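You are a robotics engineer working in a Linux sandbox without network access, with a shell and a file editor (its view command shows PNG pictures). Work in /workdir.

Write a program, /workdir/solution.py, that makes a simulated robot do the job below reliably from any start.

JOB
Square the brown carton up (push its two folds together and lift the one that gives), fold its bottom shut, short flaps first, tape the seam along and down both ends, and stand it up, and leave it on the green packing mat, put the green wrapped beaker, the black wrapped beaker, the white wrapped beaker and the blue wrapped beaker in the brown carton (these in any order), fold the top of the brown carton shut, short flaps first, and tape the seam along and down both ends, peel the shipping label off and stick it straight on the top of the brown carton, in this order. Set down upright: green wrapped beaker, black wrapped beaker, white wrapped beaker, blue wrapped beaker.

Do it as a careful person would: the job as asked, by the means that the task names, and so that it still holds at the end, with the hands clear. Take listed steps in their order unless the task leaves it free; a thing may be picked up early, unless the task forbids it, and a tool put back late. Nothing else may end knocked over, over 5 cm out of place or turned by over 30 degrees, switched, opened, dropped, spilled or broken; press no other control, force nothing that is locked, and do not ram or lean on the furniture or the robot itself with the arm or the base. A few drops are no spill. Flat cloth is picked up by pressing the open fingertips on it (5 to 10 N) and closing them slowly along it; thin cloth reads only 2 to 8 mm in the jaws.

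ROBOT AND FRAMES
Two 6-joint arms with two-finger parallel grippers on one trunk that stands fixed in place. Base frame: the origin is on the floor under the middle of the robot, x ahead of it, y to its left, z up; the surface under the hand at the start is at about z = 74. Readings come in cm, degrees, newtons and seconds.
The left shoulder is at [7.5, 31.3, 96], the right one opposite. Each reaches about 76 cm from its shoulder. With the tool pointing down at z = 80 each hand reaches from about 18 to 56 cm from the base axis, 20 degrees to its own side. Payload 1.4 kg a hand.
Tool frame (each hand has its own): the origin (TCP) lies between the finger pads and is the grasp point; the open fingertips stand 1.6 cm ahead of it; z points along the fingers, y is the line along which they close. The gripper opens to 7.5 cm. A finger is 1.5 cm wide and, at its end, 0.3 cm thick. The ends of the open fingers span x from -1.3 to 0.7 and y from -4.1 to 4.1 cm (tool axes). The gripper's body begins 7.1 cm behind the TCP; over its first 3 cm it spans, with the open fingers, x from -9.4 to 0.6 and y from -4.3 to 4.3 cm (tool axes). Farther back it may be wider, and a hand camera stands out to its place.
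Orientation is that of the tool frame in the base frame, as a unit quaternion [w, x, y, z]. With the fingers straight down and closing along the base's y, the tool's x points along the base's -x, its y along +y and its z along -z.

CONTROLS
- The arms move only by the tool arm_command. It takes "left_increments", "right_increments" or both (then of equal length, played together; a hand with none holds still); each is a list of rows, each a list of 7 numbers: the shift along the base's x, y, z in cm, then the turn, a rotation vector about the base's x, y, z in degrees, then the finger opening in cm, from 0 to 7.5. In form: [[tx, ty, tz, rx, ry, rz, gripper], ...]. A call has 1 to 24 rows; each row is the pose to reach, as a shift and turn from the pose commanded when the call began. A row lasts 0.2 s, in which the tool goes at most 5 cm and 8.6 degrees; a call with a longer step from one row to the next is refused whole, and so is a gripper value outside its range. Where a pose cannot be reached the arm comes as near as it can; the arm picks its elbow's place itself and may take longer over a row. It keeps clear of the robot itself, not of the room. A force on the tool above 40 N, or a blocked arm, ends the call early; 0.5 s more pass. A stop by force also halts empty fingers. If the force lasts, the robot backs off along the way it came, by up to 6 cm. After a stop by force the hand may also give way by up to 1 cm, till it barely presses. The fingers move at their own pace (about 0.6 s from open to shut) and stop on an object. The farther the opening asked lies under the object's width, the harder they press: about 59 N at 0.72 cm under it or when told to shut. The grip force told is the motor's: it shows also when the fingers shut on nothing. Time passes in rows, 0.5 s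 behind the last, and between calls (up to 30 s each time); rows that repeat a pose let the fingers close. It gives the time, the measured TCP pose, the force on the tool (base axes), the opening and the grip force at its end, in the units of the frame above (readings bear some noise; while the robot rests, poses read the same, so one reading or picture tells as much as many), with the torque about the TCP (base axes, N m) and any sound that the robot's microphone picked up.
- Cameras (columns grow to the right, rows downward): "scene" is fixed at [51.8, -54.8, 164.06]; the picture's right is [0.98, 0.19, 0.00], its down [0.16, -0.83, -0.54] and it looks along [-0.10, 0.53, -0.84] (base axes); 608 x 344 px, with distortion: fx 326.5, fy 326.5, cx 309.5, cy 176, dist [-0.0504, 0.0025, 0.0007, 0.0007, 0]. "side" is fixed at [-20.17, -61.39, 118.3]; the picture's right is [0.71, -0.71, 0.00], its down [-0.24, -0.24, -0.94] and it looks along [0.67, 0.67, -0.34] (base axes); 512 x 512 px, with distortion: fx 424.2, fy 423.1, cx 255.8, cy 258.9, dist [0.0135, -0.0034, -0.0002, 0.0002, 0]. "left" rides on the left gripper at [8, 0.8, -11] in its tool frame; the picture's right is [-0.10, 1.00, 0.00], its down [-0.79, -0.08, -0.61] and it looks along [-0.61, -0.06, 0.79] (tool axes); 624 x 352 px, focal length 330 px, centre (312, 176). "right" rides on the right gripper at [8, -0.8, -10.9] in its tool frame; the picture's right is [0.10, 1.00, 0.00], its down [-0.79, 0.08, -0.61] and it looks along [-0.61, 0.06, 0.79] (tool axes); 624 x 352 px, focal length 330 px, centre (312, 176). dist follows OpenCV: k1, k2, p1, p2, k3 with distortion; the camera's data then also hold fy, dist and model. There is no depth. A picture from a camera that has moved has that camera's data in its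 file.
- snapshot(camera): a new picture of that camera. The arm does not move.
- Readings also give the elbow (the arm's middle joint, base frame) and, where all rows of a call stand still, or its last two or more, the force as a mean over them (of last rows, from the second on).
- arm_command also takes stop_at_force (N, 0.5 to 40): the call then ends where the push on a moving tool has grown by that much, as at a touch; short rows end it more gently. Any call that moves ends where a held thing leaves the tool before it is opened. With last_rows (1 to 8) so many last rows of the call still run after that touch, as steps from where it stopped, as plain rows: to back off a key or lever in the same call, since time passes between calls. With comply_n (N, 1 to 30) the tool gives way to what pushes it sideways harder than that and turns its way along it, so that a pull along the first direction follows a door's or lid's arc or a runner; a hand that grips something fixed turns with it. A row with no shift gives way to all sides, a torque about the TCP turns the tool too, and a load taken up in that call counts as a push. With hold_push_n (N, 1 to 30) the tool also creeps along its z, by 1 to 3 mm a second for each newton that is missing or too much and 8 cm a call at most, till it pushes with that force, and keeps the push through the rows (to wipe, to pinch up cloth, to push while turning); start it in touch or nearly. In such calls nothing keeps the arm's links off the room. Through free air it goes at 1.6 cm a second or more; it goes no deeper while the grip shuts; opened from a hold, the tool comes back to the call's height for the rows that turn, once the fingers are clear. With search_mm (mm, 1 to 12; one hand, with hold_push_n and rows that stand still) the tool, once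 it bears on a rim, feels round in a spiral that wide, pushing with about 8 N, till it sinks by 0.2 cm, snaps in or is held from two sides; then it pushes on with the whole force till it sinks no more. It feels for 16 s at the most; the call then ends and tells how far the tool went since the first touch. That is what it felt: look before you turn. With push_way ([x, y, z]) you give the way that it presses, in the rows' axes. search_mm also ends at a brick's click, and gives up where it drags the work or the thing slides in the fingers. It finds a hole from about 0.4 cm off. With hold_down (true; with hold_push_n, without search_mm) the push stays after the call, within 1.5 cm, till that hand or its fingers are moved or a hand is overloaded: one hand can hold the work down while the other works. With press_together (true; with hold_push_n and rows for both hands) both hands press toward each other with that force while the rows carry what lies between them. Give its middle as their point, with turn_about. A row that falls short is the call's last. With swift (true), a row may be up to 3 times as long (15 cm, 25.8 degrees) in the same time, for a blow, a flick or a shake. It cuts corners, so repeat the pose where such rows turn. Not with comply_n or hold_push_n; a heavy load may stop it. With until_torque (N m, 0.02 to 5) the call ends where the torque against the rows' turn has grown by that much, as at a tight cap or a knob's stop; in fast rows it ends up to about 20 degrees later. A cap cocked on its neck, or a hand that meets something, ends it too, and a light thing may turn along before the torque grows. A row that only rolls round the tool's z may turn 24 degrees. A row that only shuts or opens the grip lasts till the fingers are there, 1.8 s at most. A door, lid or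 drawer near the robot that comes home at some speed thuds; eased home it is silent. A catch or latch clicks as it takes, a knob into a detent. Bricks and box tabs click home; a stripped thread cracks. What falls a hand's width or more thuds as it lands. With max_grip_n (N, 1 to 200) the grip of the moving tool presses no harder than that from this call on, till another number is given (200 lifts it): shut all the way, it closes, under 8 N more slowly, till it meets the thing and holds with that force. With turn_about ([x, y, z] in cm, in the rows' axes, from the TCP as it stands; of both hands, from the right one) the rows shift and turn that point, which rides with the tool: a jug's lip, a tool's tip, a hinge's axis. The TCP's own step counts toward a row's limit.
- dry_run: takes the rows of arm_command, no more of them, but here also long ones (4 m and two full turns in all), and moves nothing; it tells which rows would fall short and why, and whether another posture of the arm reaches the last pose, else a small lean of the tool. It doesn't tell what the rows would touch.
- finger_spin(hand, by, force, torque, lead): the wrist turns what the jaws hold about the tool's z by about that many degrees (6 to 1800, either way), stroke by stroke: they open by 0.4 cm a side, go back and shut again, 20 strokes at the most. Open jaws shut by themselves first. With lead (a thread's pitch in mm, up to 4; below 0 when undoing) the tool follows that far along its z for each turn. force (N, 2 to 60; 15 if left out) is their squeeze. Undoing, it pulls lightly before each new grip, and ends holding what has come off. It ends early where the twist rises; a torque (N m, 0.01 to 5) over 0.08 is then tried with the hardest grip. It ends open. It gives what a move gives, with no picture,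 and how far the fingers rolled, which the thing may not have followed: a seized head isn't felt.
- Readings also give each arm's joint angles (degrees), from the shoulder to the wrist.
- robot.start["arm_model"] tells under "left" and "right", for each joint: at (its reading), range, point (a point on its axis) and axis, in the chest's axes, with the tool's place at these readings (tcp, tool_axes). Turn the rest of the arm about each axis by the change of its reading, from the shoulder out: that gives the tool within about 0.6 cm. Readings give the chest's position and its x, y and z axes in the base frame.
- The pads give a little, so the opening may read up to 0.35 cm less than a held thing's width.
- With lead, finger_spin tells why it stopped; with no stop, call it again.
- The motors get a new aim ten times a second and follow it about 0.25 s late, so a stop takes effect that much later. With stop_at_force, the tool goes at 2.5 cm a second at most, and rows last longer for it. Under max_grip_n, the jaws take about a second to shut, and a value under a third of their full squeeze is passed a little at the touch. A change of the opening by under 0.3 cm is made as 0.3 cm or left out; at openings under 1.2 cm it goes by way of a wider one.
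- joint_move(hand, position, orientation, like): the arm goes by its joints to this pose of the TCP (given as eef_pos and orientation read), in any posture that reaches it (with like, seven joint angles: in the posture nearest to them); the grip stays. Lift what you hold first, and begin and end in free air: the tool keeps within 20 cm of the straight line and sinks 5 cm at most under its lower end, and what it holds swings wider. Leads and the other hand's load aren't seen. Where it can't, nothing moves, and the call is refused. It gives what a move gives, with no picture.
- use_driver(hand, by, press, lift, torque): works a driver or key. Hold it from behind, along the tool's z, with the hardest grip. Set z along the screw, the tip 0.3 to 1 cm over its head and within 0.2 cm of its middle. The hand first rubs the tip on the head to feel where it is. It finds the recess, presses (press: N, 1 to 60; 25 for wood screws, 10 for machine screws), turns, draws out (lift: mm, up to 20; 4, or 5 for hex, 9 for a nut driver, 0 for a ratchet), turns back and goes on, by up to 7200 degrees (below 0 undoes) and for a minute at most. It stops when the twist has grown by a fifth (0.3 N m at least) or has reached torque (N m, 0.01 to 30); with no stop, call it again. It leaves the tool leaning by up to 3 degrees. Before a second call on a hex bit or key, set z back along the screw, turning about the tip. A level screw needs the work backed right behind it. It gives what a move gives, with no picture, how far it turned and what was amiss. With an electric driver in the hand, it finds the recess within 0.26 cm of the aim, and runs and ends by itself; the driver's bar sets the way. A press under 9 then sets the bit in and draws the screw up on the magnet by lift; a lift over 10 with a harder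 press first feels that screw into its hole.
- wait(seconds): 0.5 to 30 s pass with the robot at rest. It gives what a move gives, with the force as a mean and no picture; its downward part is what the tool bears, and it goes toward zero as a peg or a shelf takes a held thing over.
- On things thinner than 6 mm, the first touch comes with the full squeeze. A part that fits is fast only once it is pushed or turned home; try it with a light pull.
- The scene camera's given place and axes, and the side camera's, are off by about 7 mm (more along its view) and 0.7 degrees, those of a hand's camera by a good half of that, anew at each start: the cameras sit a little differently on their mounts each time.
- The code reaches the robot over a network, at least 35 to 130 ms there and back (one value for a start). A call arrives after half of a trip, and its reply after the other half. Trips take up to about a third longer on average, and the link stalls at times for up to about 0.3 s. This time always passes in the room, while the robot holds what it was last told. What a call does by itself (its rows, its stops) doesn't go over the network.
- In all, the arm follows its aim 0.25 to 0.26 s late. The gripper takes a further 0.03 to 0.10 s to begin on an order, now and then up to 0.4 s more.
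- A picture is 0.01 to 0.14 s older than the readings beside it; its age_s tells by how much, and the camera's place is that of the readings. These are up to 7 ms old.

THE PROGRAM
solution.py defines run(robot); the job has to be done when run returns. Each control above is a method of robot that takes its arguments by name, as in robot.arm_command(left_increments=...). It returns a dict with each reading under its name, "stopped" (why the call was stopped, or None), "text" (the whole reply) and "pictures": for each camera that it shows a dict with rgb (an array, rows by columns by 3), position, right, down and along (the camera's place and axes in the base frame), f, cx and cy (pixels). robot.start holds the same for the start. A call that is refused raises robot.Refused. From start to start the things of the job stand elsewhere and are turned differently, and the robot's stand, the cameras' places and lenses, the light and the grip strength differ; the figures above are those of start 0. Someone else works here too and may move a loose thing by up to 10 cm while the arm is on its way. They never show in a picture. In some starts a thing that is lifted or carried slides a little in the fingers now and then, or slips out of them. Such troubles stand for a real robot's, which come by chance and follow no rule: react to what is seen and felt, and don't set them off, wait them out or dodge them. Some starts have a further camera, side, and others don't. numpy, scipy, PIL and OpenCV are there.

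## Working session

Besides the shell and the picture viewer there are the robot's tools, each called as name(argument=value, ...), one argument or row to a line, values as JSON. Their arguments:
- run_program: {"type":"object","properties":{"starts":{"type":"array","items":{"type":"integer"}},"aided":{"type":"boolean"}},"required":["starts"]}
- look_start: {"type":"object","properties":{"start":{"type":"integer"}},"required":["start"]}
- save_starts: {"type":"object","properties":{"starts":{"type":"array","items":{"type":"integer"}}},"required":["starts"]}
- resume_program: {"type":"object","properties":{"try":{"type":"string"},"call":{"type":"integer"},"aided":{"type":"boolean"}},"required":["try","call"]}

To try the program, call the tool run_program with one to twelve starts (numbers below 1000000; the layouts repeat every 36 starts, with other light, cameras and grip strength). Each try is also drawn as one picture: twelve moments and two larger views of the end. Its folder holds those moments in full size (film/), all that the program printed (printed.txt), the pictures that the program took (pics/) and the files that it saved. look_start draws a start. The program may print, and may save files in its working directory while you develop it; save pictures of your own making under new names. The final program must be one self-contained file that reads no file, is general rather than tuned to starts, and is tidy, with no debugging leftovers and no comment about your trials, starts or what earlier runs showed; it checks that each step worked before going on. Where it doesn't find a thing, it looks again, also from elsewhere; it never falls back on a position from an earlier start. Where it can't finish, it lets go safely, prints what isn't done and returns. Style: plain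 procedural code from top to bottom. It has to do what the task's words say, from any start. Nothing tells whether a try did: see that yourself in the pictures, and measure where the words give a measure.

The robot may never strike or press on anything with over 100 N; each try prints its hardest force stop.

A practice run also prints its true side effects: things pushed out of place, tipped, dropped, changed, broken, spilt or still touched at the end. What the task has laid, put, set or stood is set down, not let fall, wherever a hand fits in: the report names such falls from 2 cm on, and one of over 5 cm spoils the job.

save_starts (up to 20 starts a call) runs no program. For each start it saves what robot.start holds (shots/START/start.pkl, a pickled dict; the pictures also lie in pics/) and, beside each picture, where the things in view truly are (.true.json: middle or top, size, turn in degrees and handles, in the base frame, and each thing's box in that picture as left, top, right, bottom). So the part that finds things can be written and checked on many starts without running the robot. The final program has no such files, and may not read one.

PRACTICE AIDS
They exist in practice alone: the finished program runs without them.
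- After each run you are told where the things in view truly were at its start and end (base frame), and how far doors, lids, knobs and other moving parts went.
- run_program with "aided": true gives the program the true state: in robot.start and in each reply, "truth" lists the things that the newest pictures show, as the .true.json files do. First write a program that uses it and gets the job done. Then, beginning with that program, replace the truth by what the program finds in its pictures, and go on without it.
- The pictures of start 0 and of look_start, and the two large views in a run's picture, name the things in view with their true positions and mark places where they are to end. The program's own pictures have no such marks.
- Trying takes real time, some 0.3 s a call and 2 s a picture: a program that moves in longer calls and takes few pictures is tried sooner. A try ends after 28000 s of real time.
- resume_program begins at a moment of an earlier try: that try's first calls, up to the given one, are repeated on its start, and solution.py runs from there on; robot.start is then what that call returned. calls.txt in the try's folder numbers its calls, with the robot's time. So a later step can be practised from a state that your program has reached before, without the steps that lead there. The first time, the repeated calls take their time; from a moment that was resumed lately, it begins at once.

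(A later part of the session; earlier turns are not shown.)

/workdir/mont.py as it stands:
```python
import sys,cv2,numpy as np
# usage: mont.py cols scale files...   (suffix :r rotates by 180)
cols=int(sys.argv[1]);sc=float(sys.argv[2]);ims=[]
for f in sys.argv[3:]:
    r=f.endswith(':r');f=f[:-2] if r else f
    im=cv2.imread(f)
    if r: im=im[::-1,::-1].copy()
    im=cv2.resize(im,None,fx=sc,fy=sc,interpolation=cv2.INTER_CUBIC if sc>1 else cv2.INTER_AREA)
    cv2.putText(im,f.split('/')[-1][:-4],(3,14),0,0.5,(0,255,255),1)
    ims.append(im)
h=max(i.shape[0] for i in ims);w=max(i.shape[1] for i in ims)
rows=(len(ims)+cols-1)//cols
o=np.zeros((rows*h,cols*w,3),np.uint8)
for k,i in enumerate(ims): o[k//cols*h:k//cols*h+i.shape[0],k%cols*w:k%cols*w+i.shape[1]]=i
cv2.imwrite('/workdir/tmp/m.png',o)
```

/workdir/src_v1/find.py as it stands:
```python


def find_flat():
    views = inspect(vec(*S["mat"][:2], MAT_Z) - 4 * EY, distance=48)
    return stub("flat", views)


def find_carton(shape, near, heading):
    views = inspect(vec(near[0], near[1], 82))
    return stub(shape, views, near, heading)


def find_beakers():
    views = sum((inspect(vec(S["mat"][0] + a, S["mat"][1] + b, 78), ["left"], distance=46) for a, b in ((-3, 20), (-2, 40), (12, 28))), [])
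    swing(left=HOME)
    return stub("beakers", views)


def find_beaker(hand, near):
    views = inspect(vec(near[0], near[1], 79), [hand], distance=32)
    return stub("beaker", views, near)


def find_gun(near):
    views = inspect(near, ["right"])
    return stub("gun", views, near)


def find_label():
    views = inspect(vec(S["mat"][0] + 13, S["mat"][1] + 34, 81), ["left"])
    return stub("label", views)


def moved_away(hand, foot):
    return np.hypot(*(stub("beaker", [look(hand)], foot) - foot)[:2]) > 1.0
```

```bash
cd /workdir; cat src/move.py
```

```text
# ---------------------------------------------------------------- moving the arms

S = {}  # all that is known and planned: the robot, the calibration, the arms' goals and the things' places
LINK_MASS = (1.47, 0.98, 0.47, 0.4, 0.7)
FLEX = vec(0, 0.05, 0.04, 0.25, 0.1, 0)
PLAY = vec(0, 0, 0, 0.07, 0.18, 0)
STIFFNESS = vec(80, 80, 80, 10, 10, 10)
FRICTION = vec(0.15, 0.46, 0.44, 0.33, 0.3, 0.25)
TIP = vec(0.3, 0, 1.6)
HOME = vec(-25, -5, 100, 65, 90, 0)
HAND_BALLS = [(x, y, -8.5, 1.8) for x in (-7.8, -4.4, -1) for y in (-3, 0, 3)] + [(-4.4, 0, -12, 3.6), (-4.4, 0, -16.6, 4), (4, 0, -13, 1), (8.5, 0, -12, 2.2)]
PLATFORM = (vec(0, 0, 92), 0, (13, 100), 0)
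ASIDE = vec(-75, -5, 100, 65, 90, 0)


class Failed(Exception):
    """A step that could not be done."""


def begin(robot):
    S["robot"], S["now"] = robot, robot.start
    S["offset"] = {h: np.zeros(6) for h in SIDE}
    S["shift"] = {h: np.zeros(3) for h in SIDE}
    S["mount"] = {h: np.zeros(6) for h in SIDE}
    S["grip"] = {h: 7.5 for h in SIDE}
    S["sent"] = {h: joints(h) for h in SIDE}
    S["holding"], S["heard"], S["unsure"] = None, set(), set()
    for key in ("goal", "push", "drag", "gains"):
        S[key] = {}
    for hand in SIDE:
        take_stock(hand)


def take_stock(hand):
    """Plans on from where the arm is, with no push."""
    S["goal"][hand], S["push"][hand], S["drag"][hand] = joints(hand), np.zeros(6), np.zeros(6)


def joints(hand):
    return np.delete(np.array(S["now"][hand + "_joint angles"], float), 2)


def width(hand):
    return float(S["now"][hand + "_width"])


def sag(hand, q):
    """How far the gears give under the arm's weight, in degrees, beyond what the motors read."""
    _, R, P, A = forward(hand, q)
    at = np.array([(P[1] + P[2]) / 2, (P[2] + P[3]) / 2, (P[3] + P[4]) / 2, P[4] + 2 * R[:, 2], P[4] + 8 * R[:, 2]])
    torque = np.zeros(6)
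    for j in range(1, 6):
        arm = (np.array(LINK_MASS)[j - 1:, None] * (at[j - 1:] - P[j])).sum(0) / 100
        torque[j] = 9.81 * (A[j][1] * arm[0] - A[j][0] * arm[1])
    return FLEX * torque + PLAY * np.tanh(torque / 0.1)


def true_pose(hand, q):
    p, R = forward(hand, q + S["offset"][hand] + sag(hand, q))[:2]
    return p + S["shift"][hand], R


def pose(hand):
    """Where the tool is."""
    return true_pose(hand, joints(hand))


def aim(hand):
    """Where the tool was last told to be."""
    return true_pose(hand, S["goal"][hand])


def tip(hand, spot=TIP):
    p, R = pose(hand)
    return p + R @ spot


def tip_at(point, R, force=(0, 0, 0), spot=TIP, opening=None):
    """The waypoint that has a spot of the hand, the shut fingertips unless told otherwise, at a point, pushing with a force."""
    return point - R @ spot, R, np.append(force, np.cross(R @ spot, force) / 100), opening


def solve(hand, p, R):
    """Motor angles for a true pose, and the room left to the joints' ends."""
    q, room = inverse(hand, p - S["shift"][hand], R)
    q = q - S["offset"][hand]
    q = q - sag(hand, q)
    return q, min(room, np.min(q - LIMITS[:, 0]), np.min(LIMITS[:, 1] - q))


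def within_limits(q):
    return np.clip(q, LIMITS[:, 0] + vec(1, 1, 22, 1, 1, 1), LIMITS[:, 1] - 1)


def reach(hand, p, R):
    """Joint angles for a pose. Where that is out of reach, the hand leans as little as it takes to bring its fingertips there."""
    q, room = solve(hand, p, R)
    if room < 2 or q[2] < 36:
        def miss(x):
            at, axes = true_pose(hand, x)
            return np.append(at + axes @ TIP - p - R @ TIP, 0.03 * rotvec(axes @ R.T))
        low, high = within_limits(LIMITS[:, 0]) + vec(1, 1, 12, 1, 1, 1), within_limits(LIMITS[:, 1]) - 1
        fit = least_squares(miss, np.clip(q, low + 0.1, high - 0.1), bounds=(low, high), x_scale=10, max_nfev=20, xtol=1e-4)
        if np.linalg.norm(fit.fun[:3]) > 1 or np.linalg.norm(fit.fun[3:]) > 0.03 * 45:
            raise Failed("a pose is out of the %s arm's reach" % hand)
        q = fit.x
    return q


def play(tracks, most_lead=8.0, **options):
    """Runs a track of (joint angles, push, opening) on one arm or both.

    The joints are springs with friction, so each is sent beyond its goal by what the push and the friction take.
    A point that the arm falls short of is left out."""
    count = max(len(t) for t in tracks.values())
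    knots = {}
    for h, t in tracks.items():
        knots[h] = [np.append(S["sent"][h], t[0][2])]
        for q, push, grip in list(t) + [t[-1]] * (count - len(t)):
            p, _, P, A = forward(h, q)
            lead = np.degrees((np.cross(p - P, push[:3]) / 100 + push[3:]) * A).sum(1) / STIFFNESS
            lead *= min(1, most_lead / (np.linalg.norm(forward(h, q + lead)[0] - p) + 1e-6))
            before = knots[h][-1][:6] - FRICTION * S["drag"][h]
            S["drag"][h] = np.clip(S["drag"][h] + (q + lead - before) / 0.2, -1, 1)
            knots[h].append(np.append(within_limits(q + lead + FRICTION * S["drag"][h]), grip))
        S["goal"][h], S["push"][h], S["grip"][h] = t[-1]
    done = 0
    for _ in range(8):
        done += send({h: knots[h][done + 1:] for h in tracks}, options)
        if done >= count:
            break
    else:
        raise Failed("an arm cannot take its way")
    for share in (0.8, 0.6):
        if S["now"]["stopped"]:
            send({h: [np.append(S["goal"][h] + share * (knots[h][-1][:6] - S["goal"][h]), S["grip"][h])] for h in tracks}, options)


def send(knots, options):
    """Sends rows through motor angles and openings, easing in and out so that the arm does not swing. Returns how many of them it has dealt with."""
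    rows, origin = {h: [np.append(S["sent"][h], knots[h][0][6])] for h in knots}, []
    for k in range(len(next(iter(knots.values())))):
        parts = 1
        while any(too_long(h, np.linspace(rows[h][-1], knots[h][k], parts + 1)) for h in knots):
            parts += 1
        for h in knots:
            rows[h] += list(np.linspace(rows[h][-1], knots[h][k], parts + 1)[1:])
        origin += [k + 1] * parts
    for part in np.array_split(np.arange(len(origin)), -(-len(origin) // 22)):
        args = {}
        for h in rows:
            p0, R0 = forward(h, S["sent"][h])[:2]
            track = np.array([rows[h][k + 1] for k in (*part, part[-1], part[-1])])
            eased = np.vstack([S["sent"][h], S["sent"][h], track[:, :6]])
            steps = [(*forward(h, q)[:2], grip) for q, grip in zip((eased[:-2] + eased[1:-1] + eased[2:]) / 3, track[:, 6])]
            args[h + "_increments"] = [[float(v) for v in (*(p - p0), *rotvec(R @ R0.T), np.clip(grip, 0, 7.5))] for p, R, grip in steps]
            S["sent"][h] = track[-1, :6]
        reply = S["now"] = S["robot"].arm_command(**args, **options)
        S["heard"].update(re.findall(r"\b(rip|snap)\b", reply["text"]))
        if reply["stopped"] or "out of reach" in reply["text"]:
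            S["sent"].update({h: joints(h) for h in rows})
            S["unsure"].update(SIDE)
            if "passed its limit" in reply["text"] or ("left the tool" in reply["text"] and S["holding"]):
                raise Failed("a hand met something" if "passed its limit" in reply["text"] else "the %s slipped out" % S["holding"]["name"])
            row = re.search(r"row (\d+)", reply["text"])
            return origin[part[min(int(row.group(1)) if row else 99, len(part)) - 1]]
    return origin[-1]


def too_long(hand, track):
    poses = [forward(hand, q[:6])[:2] for q in track]
    return np.abs(track[1, :3] - track[0, :3]).max() > 4.5 or any(np.linalg.norm(b[0] - a[0]) > 4.5 or np.linalg.norm(rotvec(b[1] @ a[1].T)) > 8.0 for a, b in zip(poses, poses[1:]))


def follow(step=3.0, turn=7.0, grips=None, rest=0, most_lead=8.0, **paths):
    """Takes one tool or both through waypoints (place, axes[, force[, opening]]) at so many cm and degrees a row."""
    S["grip"].update(grips or {})
    last = {h: (*aim(h), S["push"][h], S["grip"][h]) for h in paths}
    tracks = {h: [] for h in paths}
    for k in range(max(len(path) for path in paths.values())):
        goals = {}
        for h, path in paths.items():
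            p, R, push, grip = (*path[min(k, len(path) - 1)], None, None)[:4]
            goals[h] = (np.asarray(p, float), R, np.append([] if push is None else push, np.zeros(6))[:6], last[h][3] if grip is None else grip)
        spins = {h: rotvec(goals[h][1] @ last[h][1].T) for h in paths}
        count = max(max(np.linalg.norm(goals[h][0] - last[h][0]) / step, np.linalg.norm(spins[h]) / turn,
                        np.linalg.norm((goals[h][2] - last[h][2])[:3]) / 3, 1) for h in paths)
        for t in np.linspace(0, 1, int(np.ceil(count - 0.01)) + 1)[1:]:
            for h in paths:
                p, push, grip = (last[h][i] + (goals[h][i] - last[h][i]) * t for i in (0, 2, 3))
                tracks[h].append((reach(h, p, from_rotvec(spins[h] * t) @ last[h][1]), push, grip))
        last = goals
    play({h: t + t[-1:] * rest for h, t in tracks.items()}, most_lead)


def go(hand, *path, grip=None, **how):
    follow(grips=None if grip is None else {hand: grip}, **{hand: path}, **how)


def moved(hand, d):
    """The waypoint that lies so far from where the tool was last told to be."""
    p, R = aim(hand)
    return p + d, R


def swing(grips=None, **goals):
    """Goes to a pose, or to joint angles, by the joints, through free air. After a stop, the arm is first told to be just where it is."""
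    for hand in sorted(S["unsure"].intersection(goals)):
        now, here = S["now"], joints(hand)
        try:
            S["now"] = S["robot"].joint_move(hand=hand, position=now[hand + "_eef_pos"], orientation=now[hand + "_orientation"], like=now[hand + "_joint angles"])
        except S["robot"].Refused:
            continue
        S["sent"][hand] = here
        S["unsure"].remove(hand)
    S["grip"].update(grips or {})
    play({h: [(g if len(g) == 6 else reach(h, *g[:2]), np.zeros(6), S["grip"][h])] for h, g in goals.items()})


def set_grip(force=None, **grips):
    play({h: [(S["goal"][h], S["push"][h], grip)] * 2 for h, grip in grips.items()}, **({"max_grip_n": force} if force else {}))


def pause(seconds):
    S["now"] = S["robot"].wait(seconds=seconds)


def still_held():
    held = S["holding"]
    return held["width"][0] < width(held["hand"]) < held["width"][1] or FAKE


def grip_it(force):
    """Shuts the fingers on the thing that is to be held, and checks that they have it."""
    set_grip(force, **{S["holding"]["hand"]: 0})
    if not still_held():
        raise Failed("the fingers missed the " + S["holding"]["name"])


def put_down():
    """Sets what a hand holds down at its resting place, from just above it, and draws the hand off."""
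    held = S["holding"]
    hand, (p, R, load) = held["hand"], held["rest"][:3]
    go(hand, (p + 0.6 * EZ, R, load), (p, R), (p, R, -1.5 * EZ), step=0.6)
    S["holding"] = None
    set_grip(**{hand: held["opening"]})
    go(hand, (p, R), (p + 3.5 * EZ, R), (p + 12 * EZ, R), step=2)


def stand_clear():
    """After a step that went wrong: puts down what is still held, and takes both hands up and home."""
    held = S["holding"]
    for hand in SIDE:
        take_stock(hand)
    if held and not still_held():
        S["holding"] = None
        set_grip(**{held["hand"]: held["opening"]})
    back = {h: aim(h)[0] - 2.5 * aim(h)[1][:, 2] * (not held or h != held["hand"]) for h in SIDE}
    follow(**{h: [(back[h], aim(h)[1]), (back[h] + np.clip(101 - back[h][2], 0, 22) * EZ, aim(h)[1])] for h in SIDE}, step=1.5)
    if S["holding"]:
        carry_back()
    swing(left=HOME, right=HOME)


def carry_back():
    hand, (p, R, load) = S["holding"]["hand"], S["holding"]["rest"][:3]
    play({hand: [(reach(hand, p + S["holding"].get("height", 14) * EZ, R), np.append(load, np.zeros(3))[:6], 0)]})
    go(hand, (p + 3 * EZ, R, load))
    put_down()


def attempt(step, *how):
    """Does a step and tells whether it went through. If not, the hands are clear afterwards."""
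    try:
        step(*how)
        return True
    except Failed as trouble:
        print("Hitch:", trouble)
        stand_clear()
        return False


def hand_axes(heading, forward_lean=0.0, side_lean=0.0):
    """Tool axes: fingers down with the camera behind them, leant to the left and forward, then turned to a heading."""
    return rot(EZ, heading) @ rot(EY, -forward_lean) @ rot(EX, side_lean) @ frame(-EZ, -EX)


def spare(hand, *waypoints):
    """The least room that the joints have at these waypoints, counting a stretched or folded elbow and the robot's own stand as limits."""
    return min(8 * clearance(waypoints, 0, [PLATFORM]), *[min(room, q[2] - 36, 160 - q[2]) for q, room in (solve(hand, *w[:2]) for w in waypoints)])


def best_lean(hand, path, wanted=0, least=-20, most=70):
    """The lean, as near to the wanted one as may be, with which the waypoints path(lean) are in easy reach."""
    return max(range(least, most + 1, 4), key=lambda lean: min(spare(hand, *path(lean)), 12) - abs(lean - wanted) / 8)


def gap_to(balls, things):
    """The least gap between balls (x, y, z, radius) and things, each given as the middle of its top, heading, half sides and a margin all round."""
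    balls, gaps = np.array(balls, float), [99.0]
    for top, heading, half, margin in things:
        local = (balls[:, :3] - top) @ rot(EZ, heading)
        level = np.hypot(*np.maximum(np.abs(local[:, :2]) - half, 0).T) - margin
        gaps.append((np.hypot(np.maximum(level, 0), np.maximum(local[:, 2], 0)) - balls[:, 3]).min())
    return min(gaps)


def clearance(waypoints, opening, things):
    """The least gap between things and a hand at these waypoints."""
    fingers = [(x * t, side * (opening / 2 + 0.2 + wide * t), 1.2 - 7.2 * t, 0.5 + 0.5 * t) for side in (-1, 1) for x, wide in ((0, 1), (-7, 0.4)) for t in (0, 0.3, 0.65, 1)]
    balls = np.array(HAND_BALLS + fingers)
    return gap_to(np.vstack([np.column_stack([w[0] + balls[:, :3] @ w[1].T, balls[:, 3]]) for w in waypoints]), things)
```

```bash
cd /workdir; cat src/find.py; sed -n 1,60p src/flaps.py
```

```text
# ---------------------------------------------------------------- finding the things, and checking on the work

COLOURS = ("green", "black", "white", "blue")
SWEEP = [("left", *spot) for spot in ((38, 28), (34, 32), (42, 16), (56, 16), (30, 32), (34, 26), (62, 26), (56, 0), (40, 44), (38, -2))] + [("right", 40, -20), ("right", 40, -40)]
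GUN_SWEEP = ((62, -36), (45, -60), (34, -30), (65, -60), (50, -10), (40, 15))
OPEN, SHUT = (0, 0, 0, 0), (90, 90, 90, 90)
HALF_SHUT = (88, 88, 52, 52)
SHAPES = {"lying": (90, OPEN, OPEN), "bottom open": (180, OPEN, OPEN), "bottom half shut": (180, (88, 88, 0, 0), OPEN), "bottom shut": (180, SHUT, OPEN),
          "on its side": (270, SHUT, OPEN), "top open": (0, SHUT, OPEN), "top half shut": (0, SHUT, (88, 70, 50, 0)), "shut": (0, SHUT, SHUT),
          "bottom ajar": (180, HALF_SHUT, OPEN), "top ajar": (0, SHUT, HALF_SHUT)}
SKEWS = {"lying": (0, 22, 44, 62), "bottom open": (0, -16, 16), "bottom half shut": (0, -16, 16)}


def search(name, target, hands, fit, enough, distance=42.0):
    """Looks at a place, and again from elsewhere, till fit(views, again) finds a thing with a good enough score."""
    for swerve in (0, 25, -25):
        views = inspect(target, hands, swerve, distance + abs(swerve) / 4) + [look("scene")]
        found = fit(views, swerve != 0)
        note(name, views, found)  #D
        if found[0] > enough:
            return found
    raise Failed("the %s is not to be seen as it should be" % name)


def confirm(name, hands, model, place, heading):
    """A last look, from where the hands are, whether a thing has been moved. A warning that proved false is not given twice."""
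    views = [look(camera) for camera in (*hands, "scene")]
    score, at, _ = locate(views, model, place, heading, 11, 12)
    here = refine(views, model, place, heading, (0.35,))[0]
    note("confirm " + name, views, (score, at, _, here, place))  #D
    if np.linalg.norm(at - place) > 1.6 and score > max(0.3, here + 0.1) and np.linalg.norm(place - S.get("warned", 0 * EZ)) > 1:
        S["warned"] = place
        raise Failed("the %s has been moved" % name)


def confirm_carton(hands=SIDE):
    confirm("carton", hands, S["box"]["model"], S["box"]["at"], S["box"]["heading"])


def fit_carton(views, shape, near, heading, reach, swivel):
    """The score, place, heading, shape, skew of the walls and model with which the carton in a shape fits best."""
    if shape == "flat":
        return (*locate(views, flat_model(), near, heading, reach, swivel), shape, 0, flat_model())
    fits = [(*locate(views, carton_model(*SHAPES[shape], skew), near, heading, reach, swivel), skew) for skew in SKEWS.get(shape, (0,))]
    score, place, heading, skew = max(fits, key=lambda fit: fit[0])
    if shape in SKEWS:
        skew = max(range(skew - 12, skew + 13, 3), key=lambda s: refine(views, carton_model(*SHAPES[shape], s), place, heading, (0.3,))[0])
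        score, place, heading = locate(views, carton_model(*SHAPES[shape], skew), place, heading, 0, 0)
    return score, place, heading, shape, skew, carton_model(*SHAPES[shape], skew)


def find_carton(near, heading, *shapes, reach=11, swivel=30):
    """Finds where the carton is, and in which of these shapes."""
    def fit(views, again):
        fits = [fit_carton(views, shape, vec(near[0], near[1], MAT_Z), heading, max(reach, 20 * again), max(swivel, 84 * again)) for shape in shapes]
        S["views"] = views
        return max(fits, key=lambda f: f[0])

    flat = shapes == ("flat",)
    found = search("carton", vec(near[0], near[1], MAT_Z if flat else 82), SIDE, fit, 0.25, 48 if flat else 44)
    S["box"] = dict(zip(("at", "heading", "shape", "skew", "model"), found[1:]))
    return S["box"]


def tape_shows(height):
    """Whether pictures of the carton show tape all along the seam and on the left end wall: it is redder than the card beside it.

    If the last pictures show only a part of it, the hands look again from elsewhere."""
    box = S["box"]
    R, top = rot(EZ, box["heading"]), height * EZ

    def redness(view, points):
        pixels = project(view, box["at"] + points @ R.T)
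        seen = inside(view, pixels) & (sample(gripper_mask(view), pixels) == 0)
        seen &= in_sight(points, (view["at"] - box["at"]) @ R, [(top + vec(-7.8, -11, 0.1), 15.6 * EX, 22 * EY)])
        colour = sample(view["soft"], pixels[seen]) + 3
        return np.median(colour[:, 0] / colour[:, 1]) if seen.mean() > 0.3 else np.nan

    parts = [patch(top + vec(-1, y, 0), 2 * EX, 6 * EY, 0.7) for y in (-10.5, -3, 4.5)] + [patch(top + vec(-1, 11.4, -2.8), 2 * EX, 2 * EZ, 0.5)]
    views = list(S["views"])
    for swerve in (None, 20, -20):
        if swerve:
            views += inspect(box["at"] + top + 4 * EX, SIDE, swerve, 36)
        ratios = np.array([[redness(view, p) / redness(view, np.vstack([p - 5 * EX, p + 5 * EX])) for view in views] for p in parts])
        note("tape", views[-3:], np.nan_to_num(ratios).max(1))  #D
        if (ratios > 1.08).any(1).all() or not (ratios > 1.08).any():
            break
    return (ratios > 1.08).any(1).all()


def spot_beaker(view, colour, near, reach):
    """The score and place of the beaker of a colour in one picture. Both its outline and its colour have to fit."""
    model, found = beaker_model(colour, True), []
    for _, foot, _ in best_poses([view], beaker_model(colour, False), near, 0, reach, 0, 0.5, 1, 4):
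        facing = np.degrees(np.arctan2(*(view["at"] - foot)[1::-1]))
        foot = refine([view], model, foot, facing, (0.25, 0.1))[1]
        found.append(((vec(2, 1) * fitness([view], model, foot[None], facing, 0.1)[:, 0]).min(), foot))
    return max(found, key=lambda f: f[0])


def find_beakers(colours):
    """Looks over the table, from more and more places, till it has found these beakers."""
    best = {colour: (0, None) for colour in colours}
    for hand, x, y in SWEEP:
        view = inspect(vec(x, y, 79), [hand], distance=44)[0]
        for colour in colours:
            best[colour] = max(best[colour], spot_beaker(view, colour, vec(x, y, TABLE_Z), 26), key=lambda f: f[0])
        note("beakers", [view], dict(best))  #D
        if min(score for score, _ in best.values()) > 0.45:
            break
    swing(left=HOME, right=HOME)
    for colour in colours:
        if best[colour][0] < 0.3:
            raise Failed("the %s beaker is not to be seen standing" % colour)
    S["beakers"] = {colour: best[colour][1] for colour in colours}


def find_beaker(hand, colour):
    """Takes a close look at a beaker where it was last known to be."""
    near = S["beakers"][colour]
    found = search(colour + " beaker", near + 5 * EZ, [hand], lambda views, again: spot_beaker(views[0], colour, near, 14), 0.3, 32)
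    S["beakers"][colour] = found[1]
    return found[1]


def confirm_beaker(hand, colour):
    view, foot = look(hand), S["beakers"][colour]
    here, (score, at) = spot_beaker(view, colour, foot, 1)[0], spot_beaker(view, colour, foot, 12)
    note("confirm %s beaker" % colour, [view], (score, at, here))  #D
    if (here < 0.1 or np.linalg.norm(at - foot) > 1.2 and score > max(0.22, here + 0.08)) and np.linalg.norm(foot - S.get("warned", 0 * EZ)) > 0.6:
        S["warned"] = foot
        raise Failed("the %s beaker has been moved" % colour)


def find_gun():
    """Finds the gun's pose. If it is not near where it was, it is looked for all over the table and on either side."""
    spots, heading = [S["gun"][0], S["gun"][0], *[vec(x, y, GUN_Z) for x, y in GUN_SWEEP]], heading_of_gun(S["gun"])
    for tries in range(10):
        spot = spots.pop(0)
        views = inspect(spot, ["right"], (0, 25, -25)[tries % 3]) + [look("scene")]
        fits = [(*locate(views, gun_model(), spot, heading, 13, 48), 1)]
        if fits[0][0] < 0.5:
            fits += [(*locate(views, gun_model(side), spot, 0, 26, 180), side) for side in (1, -1)]
        score, centre, heading, side = max(fits, key=lambda fit: fit[0])
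        note("tape gun", views, (score, centre, heading, side))  #D
        if score > 0.42 and np.linalg.norm(centre - spot) < 13:
            S["gun"] = centre, rot(EZ, heading) * vec(1, side, side)
            return S["gun"]
        spots = [centre] * int(score > 0.28 and np.linalg.norm(centre - spot) > 4) + spots + [spot]
    raise Failed("the tape gun is not to be seen lying on the table")


def gun_slide(grip):
    """How far the gun sits from where it should in the right fingers, along its handle, by the edge of the roll."""
    view = look("right")
    axes = view["tool"][1] @ grip[1].T
    slides = np.arange(-3, 3.1, 0.2)[:, None, None] * EX
    arcs = [np.array([HUB - grip[0] + radius * rot(EZ, a) @ EX for a in range(160, 221, 6)]) for radius in (4.2, 4.6, 5.1, 5.7, 6.2)]
    colours = sample(view["soft"], project(view, view["tool"][0] + (np.vstack(arcs) + slides) @ axes.T)) + 3
    warmth = (colours[..., 1] / colours[..., 2]).reshape(len(slides), len(arcs), -1).mean(2)
    slide = slides[(warmth @ vec(0.5, 0.5, 1, -1, -1)).argmax(), 0, 0]
    note("in hand", [view], (slide, grip))  #D
    return slide


def find_label(near, distance):
    S["label"] = search("label", near, ["left"], lambda views, again: locate(views, label_model(), near, 0, 28 if again else 16, 66), 0.5, distance)[1:]
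    return S["label"]


def label_on_top(height):
    """By how many degrees the label on the carton's top is turned from straight, or None if it is not there."""
    box = S["box"]
    score, _, heading = locate(S["views"], label_model(False), box["at"] + height * EZ, box["heading"] + 90, 8, 42)
    note("label on top", S["views"], (score, _, heading))  #D
    return abs(heading - box["heading"] - 90) if score > 0.4 else None


# ---------------------------------------------------------------- moving the carton and folding its flaps

def shift_carton(middle, heading, goal, goal_heading, weight=1.3):
    """Takes the carton between both hands by its end walls and sets it down at another place and heading."""
    lean = {h: [best_lean(h, lambda a: [at_end(h, c, turn, a, gap) for gap in (0, 2.5)], 15, most=56) for c, turn in ((middle, heading), (goal, goal_heading))] for h in SIDE}
    squeeze = 5.7 + weight / 4

    def both(t, up=0.0, *how):
        return {h: at_end(h, middle + (goal - middle) * t + up * EZ, heading + (goal_heading - heading) * t, np.interp(t, (0, 1), lean[h]), *how) for h in SIDE}

    swing(**both(0, 14, 5), grips={"left": 0, "right": 0})
    confirm_carton()
    together(both(0, 5, 4), both(0, 0, 2.5))
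    together(both(0), both(0, 0, 0, squeeze), *[both(t, 0.8, 0, squeeze, -weight / 2) for t in np.linspace(0, 1, 5)], both(1, 0, 0, squeeze, 1), both(1), both(1, 0, 2.5), step=1, turn=3)
    together(both(1, 5, 4), both(1, 14, 5))


def flap_pair(top, heading, long):
    """Two opposite flaps, one for each hand, with the roll and the leans (flap up, flap level) that suit each arm."""
    pair = {"top": top - (not long) * rot(EZ, heading) @ vec(0.5, 0, 0.4), "heading": heading - 90 * long, "half": 7.67 if long else 11.17, "force": 6.8 if long else 3.8}
    for h in SIDE:
        suit_leans(pair, h, 0, *((4, -20) if long else (24, 24)))
    return pair


def suit_leans(pair, hand, roll, wanted, least):
    pair[hand] = (roll, *[best_lean(hand, lambda a: [pushing({**pair, hand: (roll, a, a)}, hand, angle, 6.5)], wanted, least) for angle in (0, 90)])


def on_flap(pair, hand, angle, radius):
    """A point on the outside of a hand's flap, and the way into the flap."""
    out, a = SIDE[hand] * rot(EZ, pair["heading"]) @ EY, np.radians(angle)
    normal = out * np.cos(a) + EZ * np.sin(a)
    return pair["top"] + pair["half"] * out + radius * (EZ * np.cos(a) - out * np.sin(a)) + 0.2 * normal, -normal


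def leaning(pair, hand, point):
    """The angle at which a hand's flap would touch a point."""
    hinge, inward = on_flap(pair, hand, 0, 0)
    return np.degrees(np.arctan2((point - hinge) @ inward, (point - hinge)[2]))


def pushing(pair, hand, angle, radius=5.7, force=0.0, gap=0.0):
    """The waypoint with a hand's shut fingertips on its flap; below radius 0 they are on the wall."""
    p, into = on_flap(pair, hand, angle, radius)
    axes = hand_axes(pair["heading"], np.interp(angle, (0, 90), pair[hand][1:]), -SIDE[hand] * (38 - angle / 7)) @ rot(EZ, pair[hand][0])
    return tip_at(p - gap * into, axes, force * into)


def on_both(pair, left, right, gap=0.0, up=0.0):
    return {h: (w[0] + up * EZ, *w[1:]) for h, w in (("left", pushing(pair, "left", *left, gap=gap)), ("right", pushing(pair, "right", *right, gap=gap)))}


def bracing(pair, hand, angle, radius):
    """The waypoint, for any level push on the carton, of a hand that takes it up low on its flap or on the wall."""
    def waypoint(level):
        giving = angle + level * (radius > 0)
        return pushing(pair, hand, giving, radius, level / np.cos(np.radians(giving)))
```

```bash
cd /workdir; tail -60 runs/103_start148/calls.txt | cut -c1-200; ls runs/103_start148/pics | tail -40
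```

```text
319 733.3 s snapshot
320 733.5 s snapshot
321 739.2 s arm_command
322 739.3 s snapshot
323 739.4 s snapshot
324 739.5 s snapshot
325 742.4 s arm_command
326 747.3 s arm_command
327 752.1 s arm_command
328 755.4 s arm_command
329 758.5 s arm_command
330 758.6 s snapshot
331 763.3 s arm_command
332 763.4 s snapshot
333 763.5 s snapshot
334 768.4 s arm_command
335 768.5 s snapshot
336 768.6 s snapshot
337 768.7 s snapshot
338 772.7 s arm_command
339 776.1 s arm_command
340 778.3 s arm_command
341 781.9 s arm_command
342 785.4 s arm_command
343 789.4 s arm_command
344 791.5 s arm_command
345 795.1 s arm_command
346 798.2 s arm_command
347 798.3 s snapshot
348 803.1 s arm_command
349 803.2 s snapshot
350 803.4 s snapshot
351 808.7 s arm_command
352 808.8 s snapshot
353 809.0 s snapshot
354 809.1 s snapshot
355 814.9 s arm_command
356 817.1 s arm_command
357 821.0 s arm_command
358 824.9 s arm_command
359 828.3 s arm_command
360 830.5 s arm_command
361 834.2 s arm_command
362 837.1 s arm_command
363 837.2 s snapshot
364 841.9 s arm_command
365 842.0 s snapshot
366 842.2 s snapshot
367 848.9 s arm_command
368 849.0 s snapshot
369 854.1 s arm_command
370 854.2 s snapshot
371 854.4 s snapshot
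372 862.1 s arm_command
373 862.2 s snapshot
374 865.9 s arm_command
375 866.0 s snapshot
376 866.1 s snapshot
377 871.7 s arm_command
378 874.8 s arm_command
367_right.json
367_right.png
368_scene.json
368_scene.png
370_left.json
370_left.png
371_right.json
371_right.png
372_scene.json
372_scene.png
382_left.json
382_left.png
384_right.json
384_right.png
385_scene.json
385_scene.png
387_left.json
387_left.png
388_right.json
388_right.png
389_scene.json
389_scene.png
398_left.json
398_left.png
400_right.json
400_right.png
401_scene.json
401_scene.png
403_left.json
403_left.png
405_right.json
405_right.png
406_scene.json
406_scene.png
408_left.json
408_left.png
410_right.json
410_right.png
411_scene.json
411_scene.png
```

```bash
cd /workdir; ls runs/103_start148/pics | grep png | tail -50 | tr '\n' ' '; cd runs/103_start148/pics; python3 ../../../mont.py 3 0.75 $(for n in 350 354 365 368 372 385 389 401 411; do ls $PWD/${n}_*.png; done); mv tmp/m.png /workdir/tmp/m.png 2>/dev/null; ls -la /workdir/tmp/m.png
```

```text
221_scene.png 248_left.png 250_right.png 251_scene.png 253_left.png 254_right.png 255_scene.png 261_left.png 263_right.png 264_scene.png 266_left.png 267_right.png 268_scene.png 299_left.png 302_right.png 303_scene.png 305_right.png 306_scene.png 309_left.png 310_scene.png 314_right.png 315_scene.png 322_right.png 352_left.png 354_right.png 355_scene.png 357_left.png 358_right.png 359_scene.png 365_left.png 367_right.png 368_scene.png 370_left.png 371_right.png 372_scene.png 382_left.png 384_right.png 385_scene.png 387_left.png 388_right.png 389_scene.png 398_left.png 400_right.png 401_scene.png 403_left.png 405_right.png 406_scene.png 408_left.png 410_right.png 411_scene.png -rw-r--r-- 1 agent agent 1480079 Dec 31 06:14 /workdir/tmp/m.pngls: cannot access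 '/workdir/runs/103_start148/pics/350_*.png': No such file or directory
```

```bash
cd /workdir; P=runs/103_start148/pics; python3 mont.py 3 0.8 $P/355_scene.png $P/359_scene.png $P/368_scene.png $P/372_scene.png $P/385_scene.png $P/389_scene.png $P/401_scene.png $P/411_scene.png $P/398_left.png; head -c 600 runs/103_start148/calls.txt; tail -5 runs/103_start148/calls.txt; wc -l runs/103_start148/calls.txt
```

```text
1 3.6 s arm_command
2 7.1 s arm_command
3 7.3 s snapshot
4 10.7 s arm_command
5 13.9 s arm_command
6 14.0 s snapshot
7 17.0 s arm_command
8 17.1 s snapshot
9 20.4 s arm_command
10 20.5 s snapshot
11 22.9 s arm_command
12 23.0 s snapshot
13 27.1 s arm_command
14 27.2 s snapshot
15 30.9 s arm_command
16 31.0 s snapshot
17 33.6 s arm_command
18 33.7 s snapshot
19 36.6 s arm_command
20 36.7 s snapshot
21 39.7 s arm_command
22 39.8 s snapshot
23 43.3 s arm_command
24 43.4 s snapshot
25 46.6 s arm_command
26 46.7 s snapshot
27 50.0 s arm_command
28 50.1 s snapshot
29 54.0 s arm_command
30 57.6 s arm374 865.9 s arm_command
375 866.0 s snapshot
376 866.1 s snapshot
377 871.7 s arm_command
378 874.8 s arm_command
378 runs/103_start148/calls.txt
```

View /workdir/tmp/m.png

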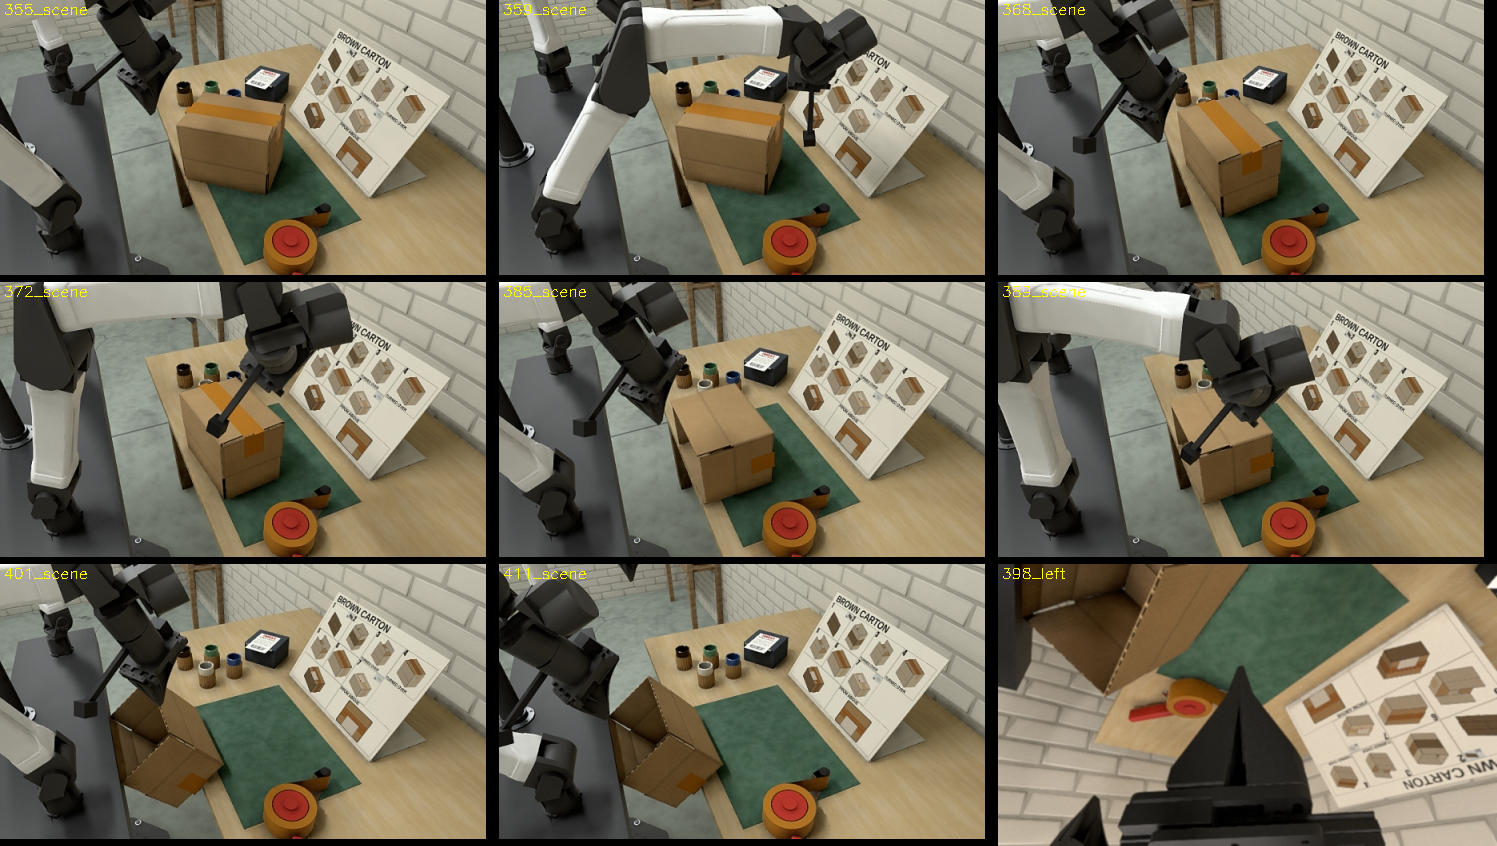

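```bash
cd /workdir; cat runs/103_start177/printed.txt; P=runs/103_start177/pics; ls $P | grep scene.png | tr '\n' ' '; F=$(ls $P/*scene.png | awk 'NR>2 && NR%2==0' | head -20); python3 mont.py 4 0.62 $F
```

```text
Hitch: the carton has been moved
Hitch: the carton has been moved
Stopped: the carton did not open.
Not done: squaring the carton up; folding the bottom's short flaps; shutting and taping the bottom; standing the carton up; putting the beakers in; folding the top's short flaps; shutting and taping the top; sticking the label on; putting the tape gun back and the carton straight on the mat.
000_scene.png 004_scene.png 075_scene.png 084_scene.png 090_scene.png 093_scene.png 109_scene.png 117_scene.png 121_scene.png 129_scene.png 133_scene.png 141_scene.png 145_scene.png 169_scene.png 173_scene.png 180_scene.png 184_scene.png 191_scene.png 195_scene.png 203_scene.png 207_scene.png 214_scene.png 218_scene.png 226_scene.png 230_scene.png 237_scene.png 241_scene.png 249_scene.png 253_scene.png 261_scene.png 265_scene.png 273_scene.png 277_scene.png 284_scene.png 288_scene.png 295_scene.png 299_scene.png 307_scene.png 311_scene.png 318_scene.png 322_scene.png 329_scene.png 
```

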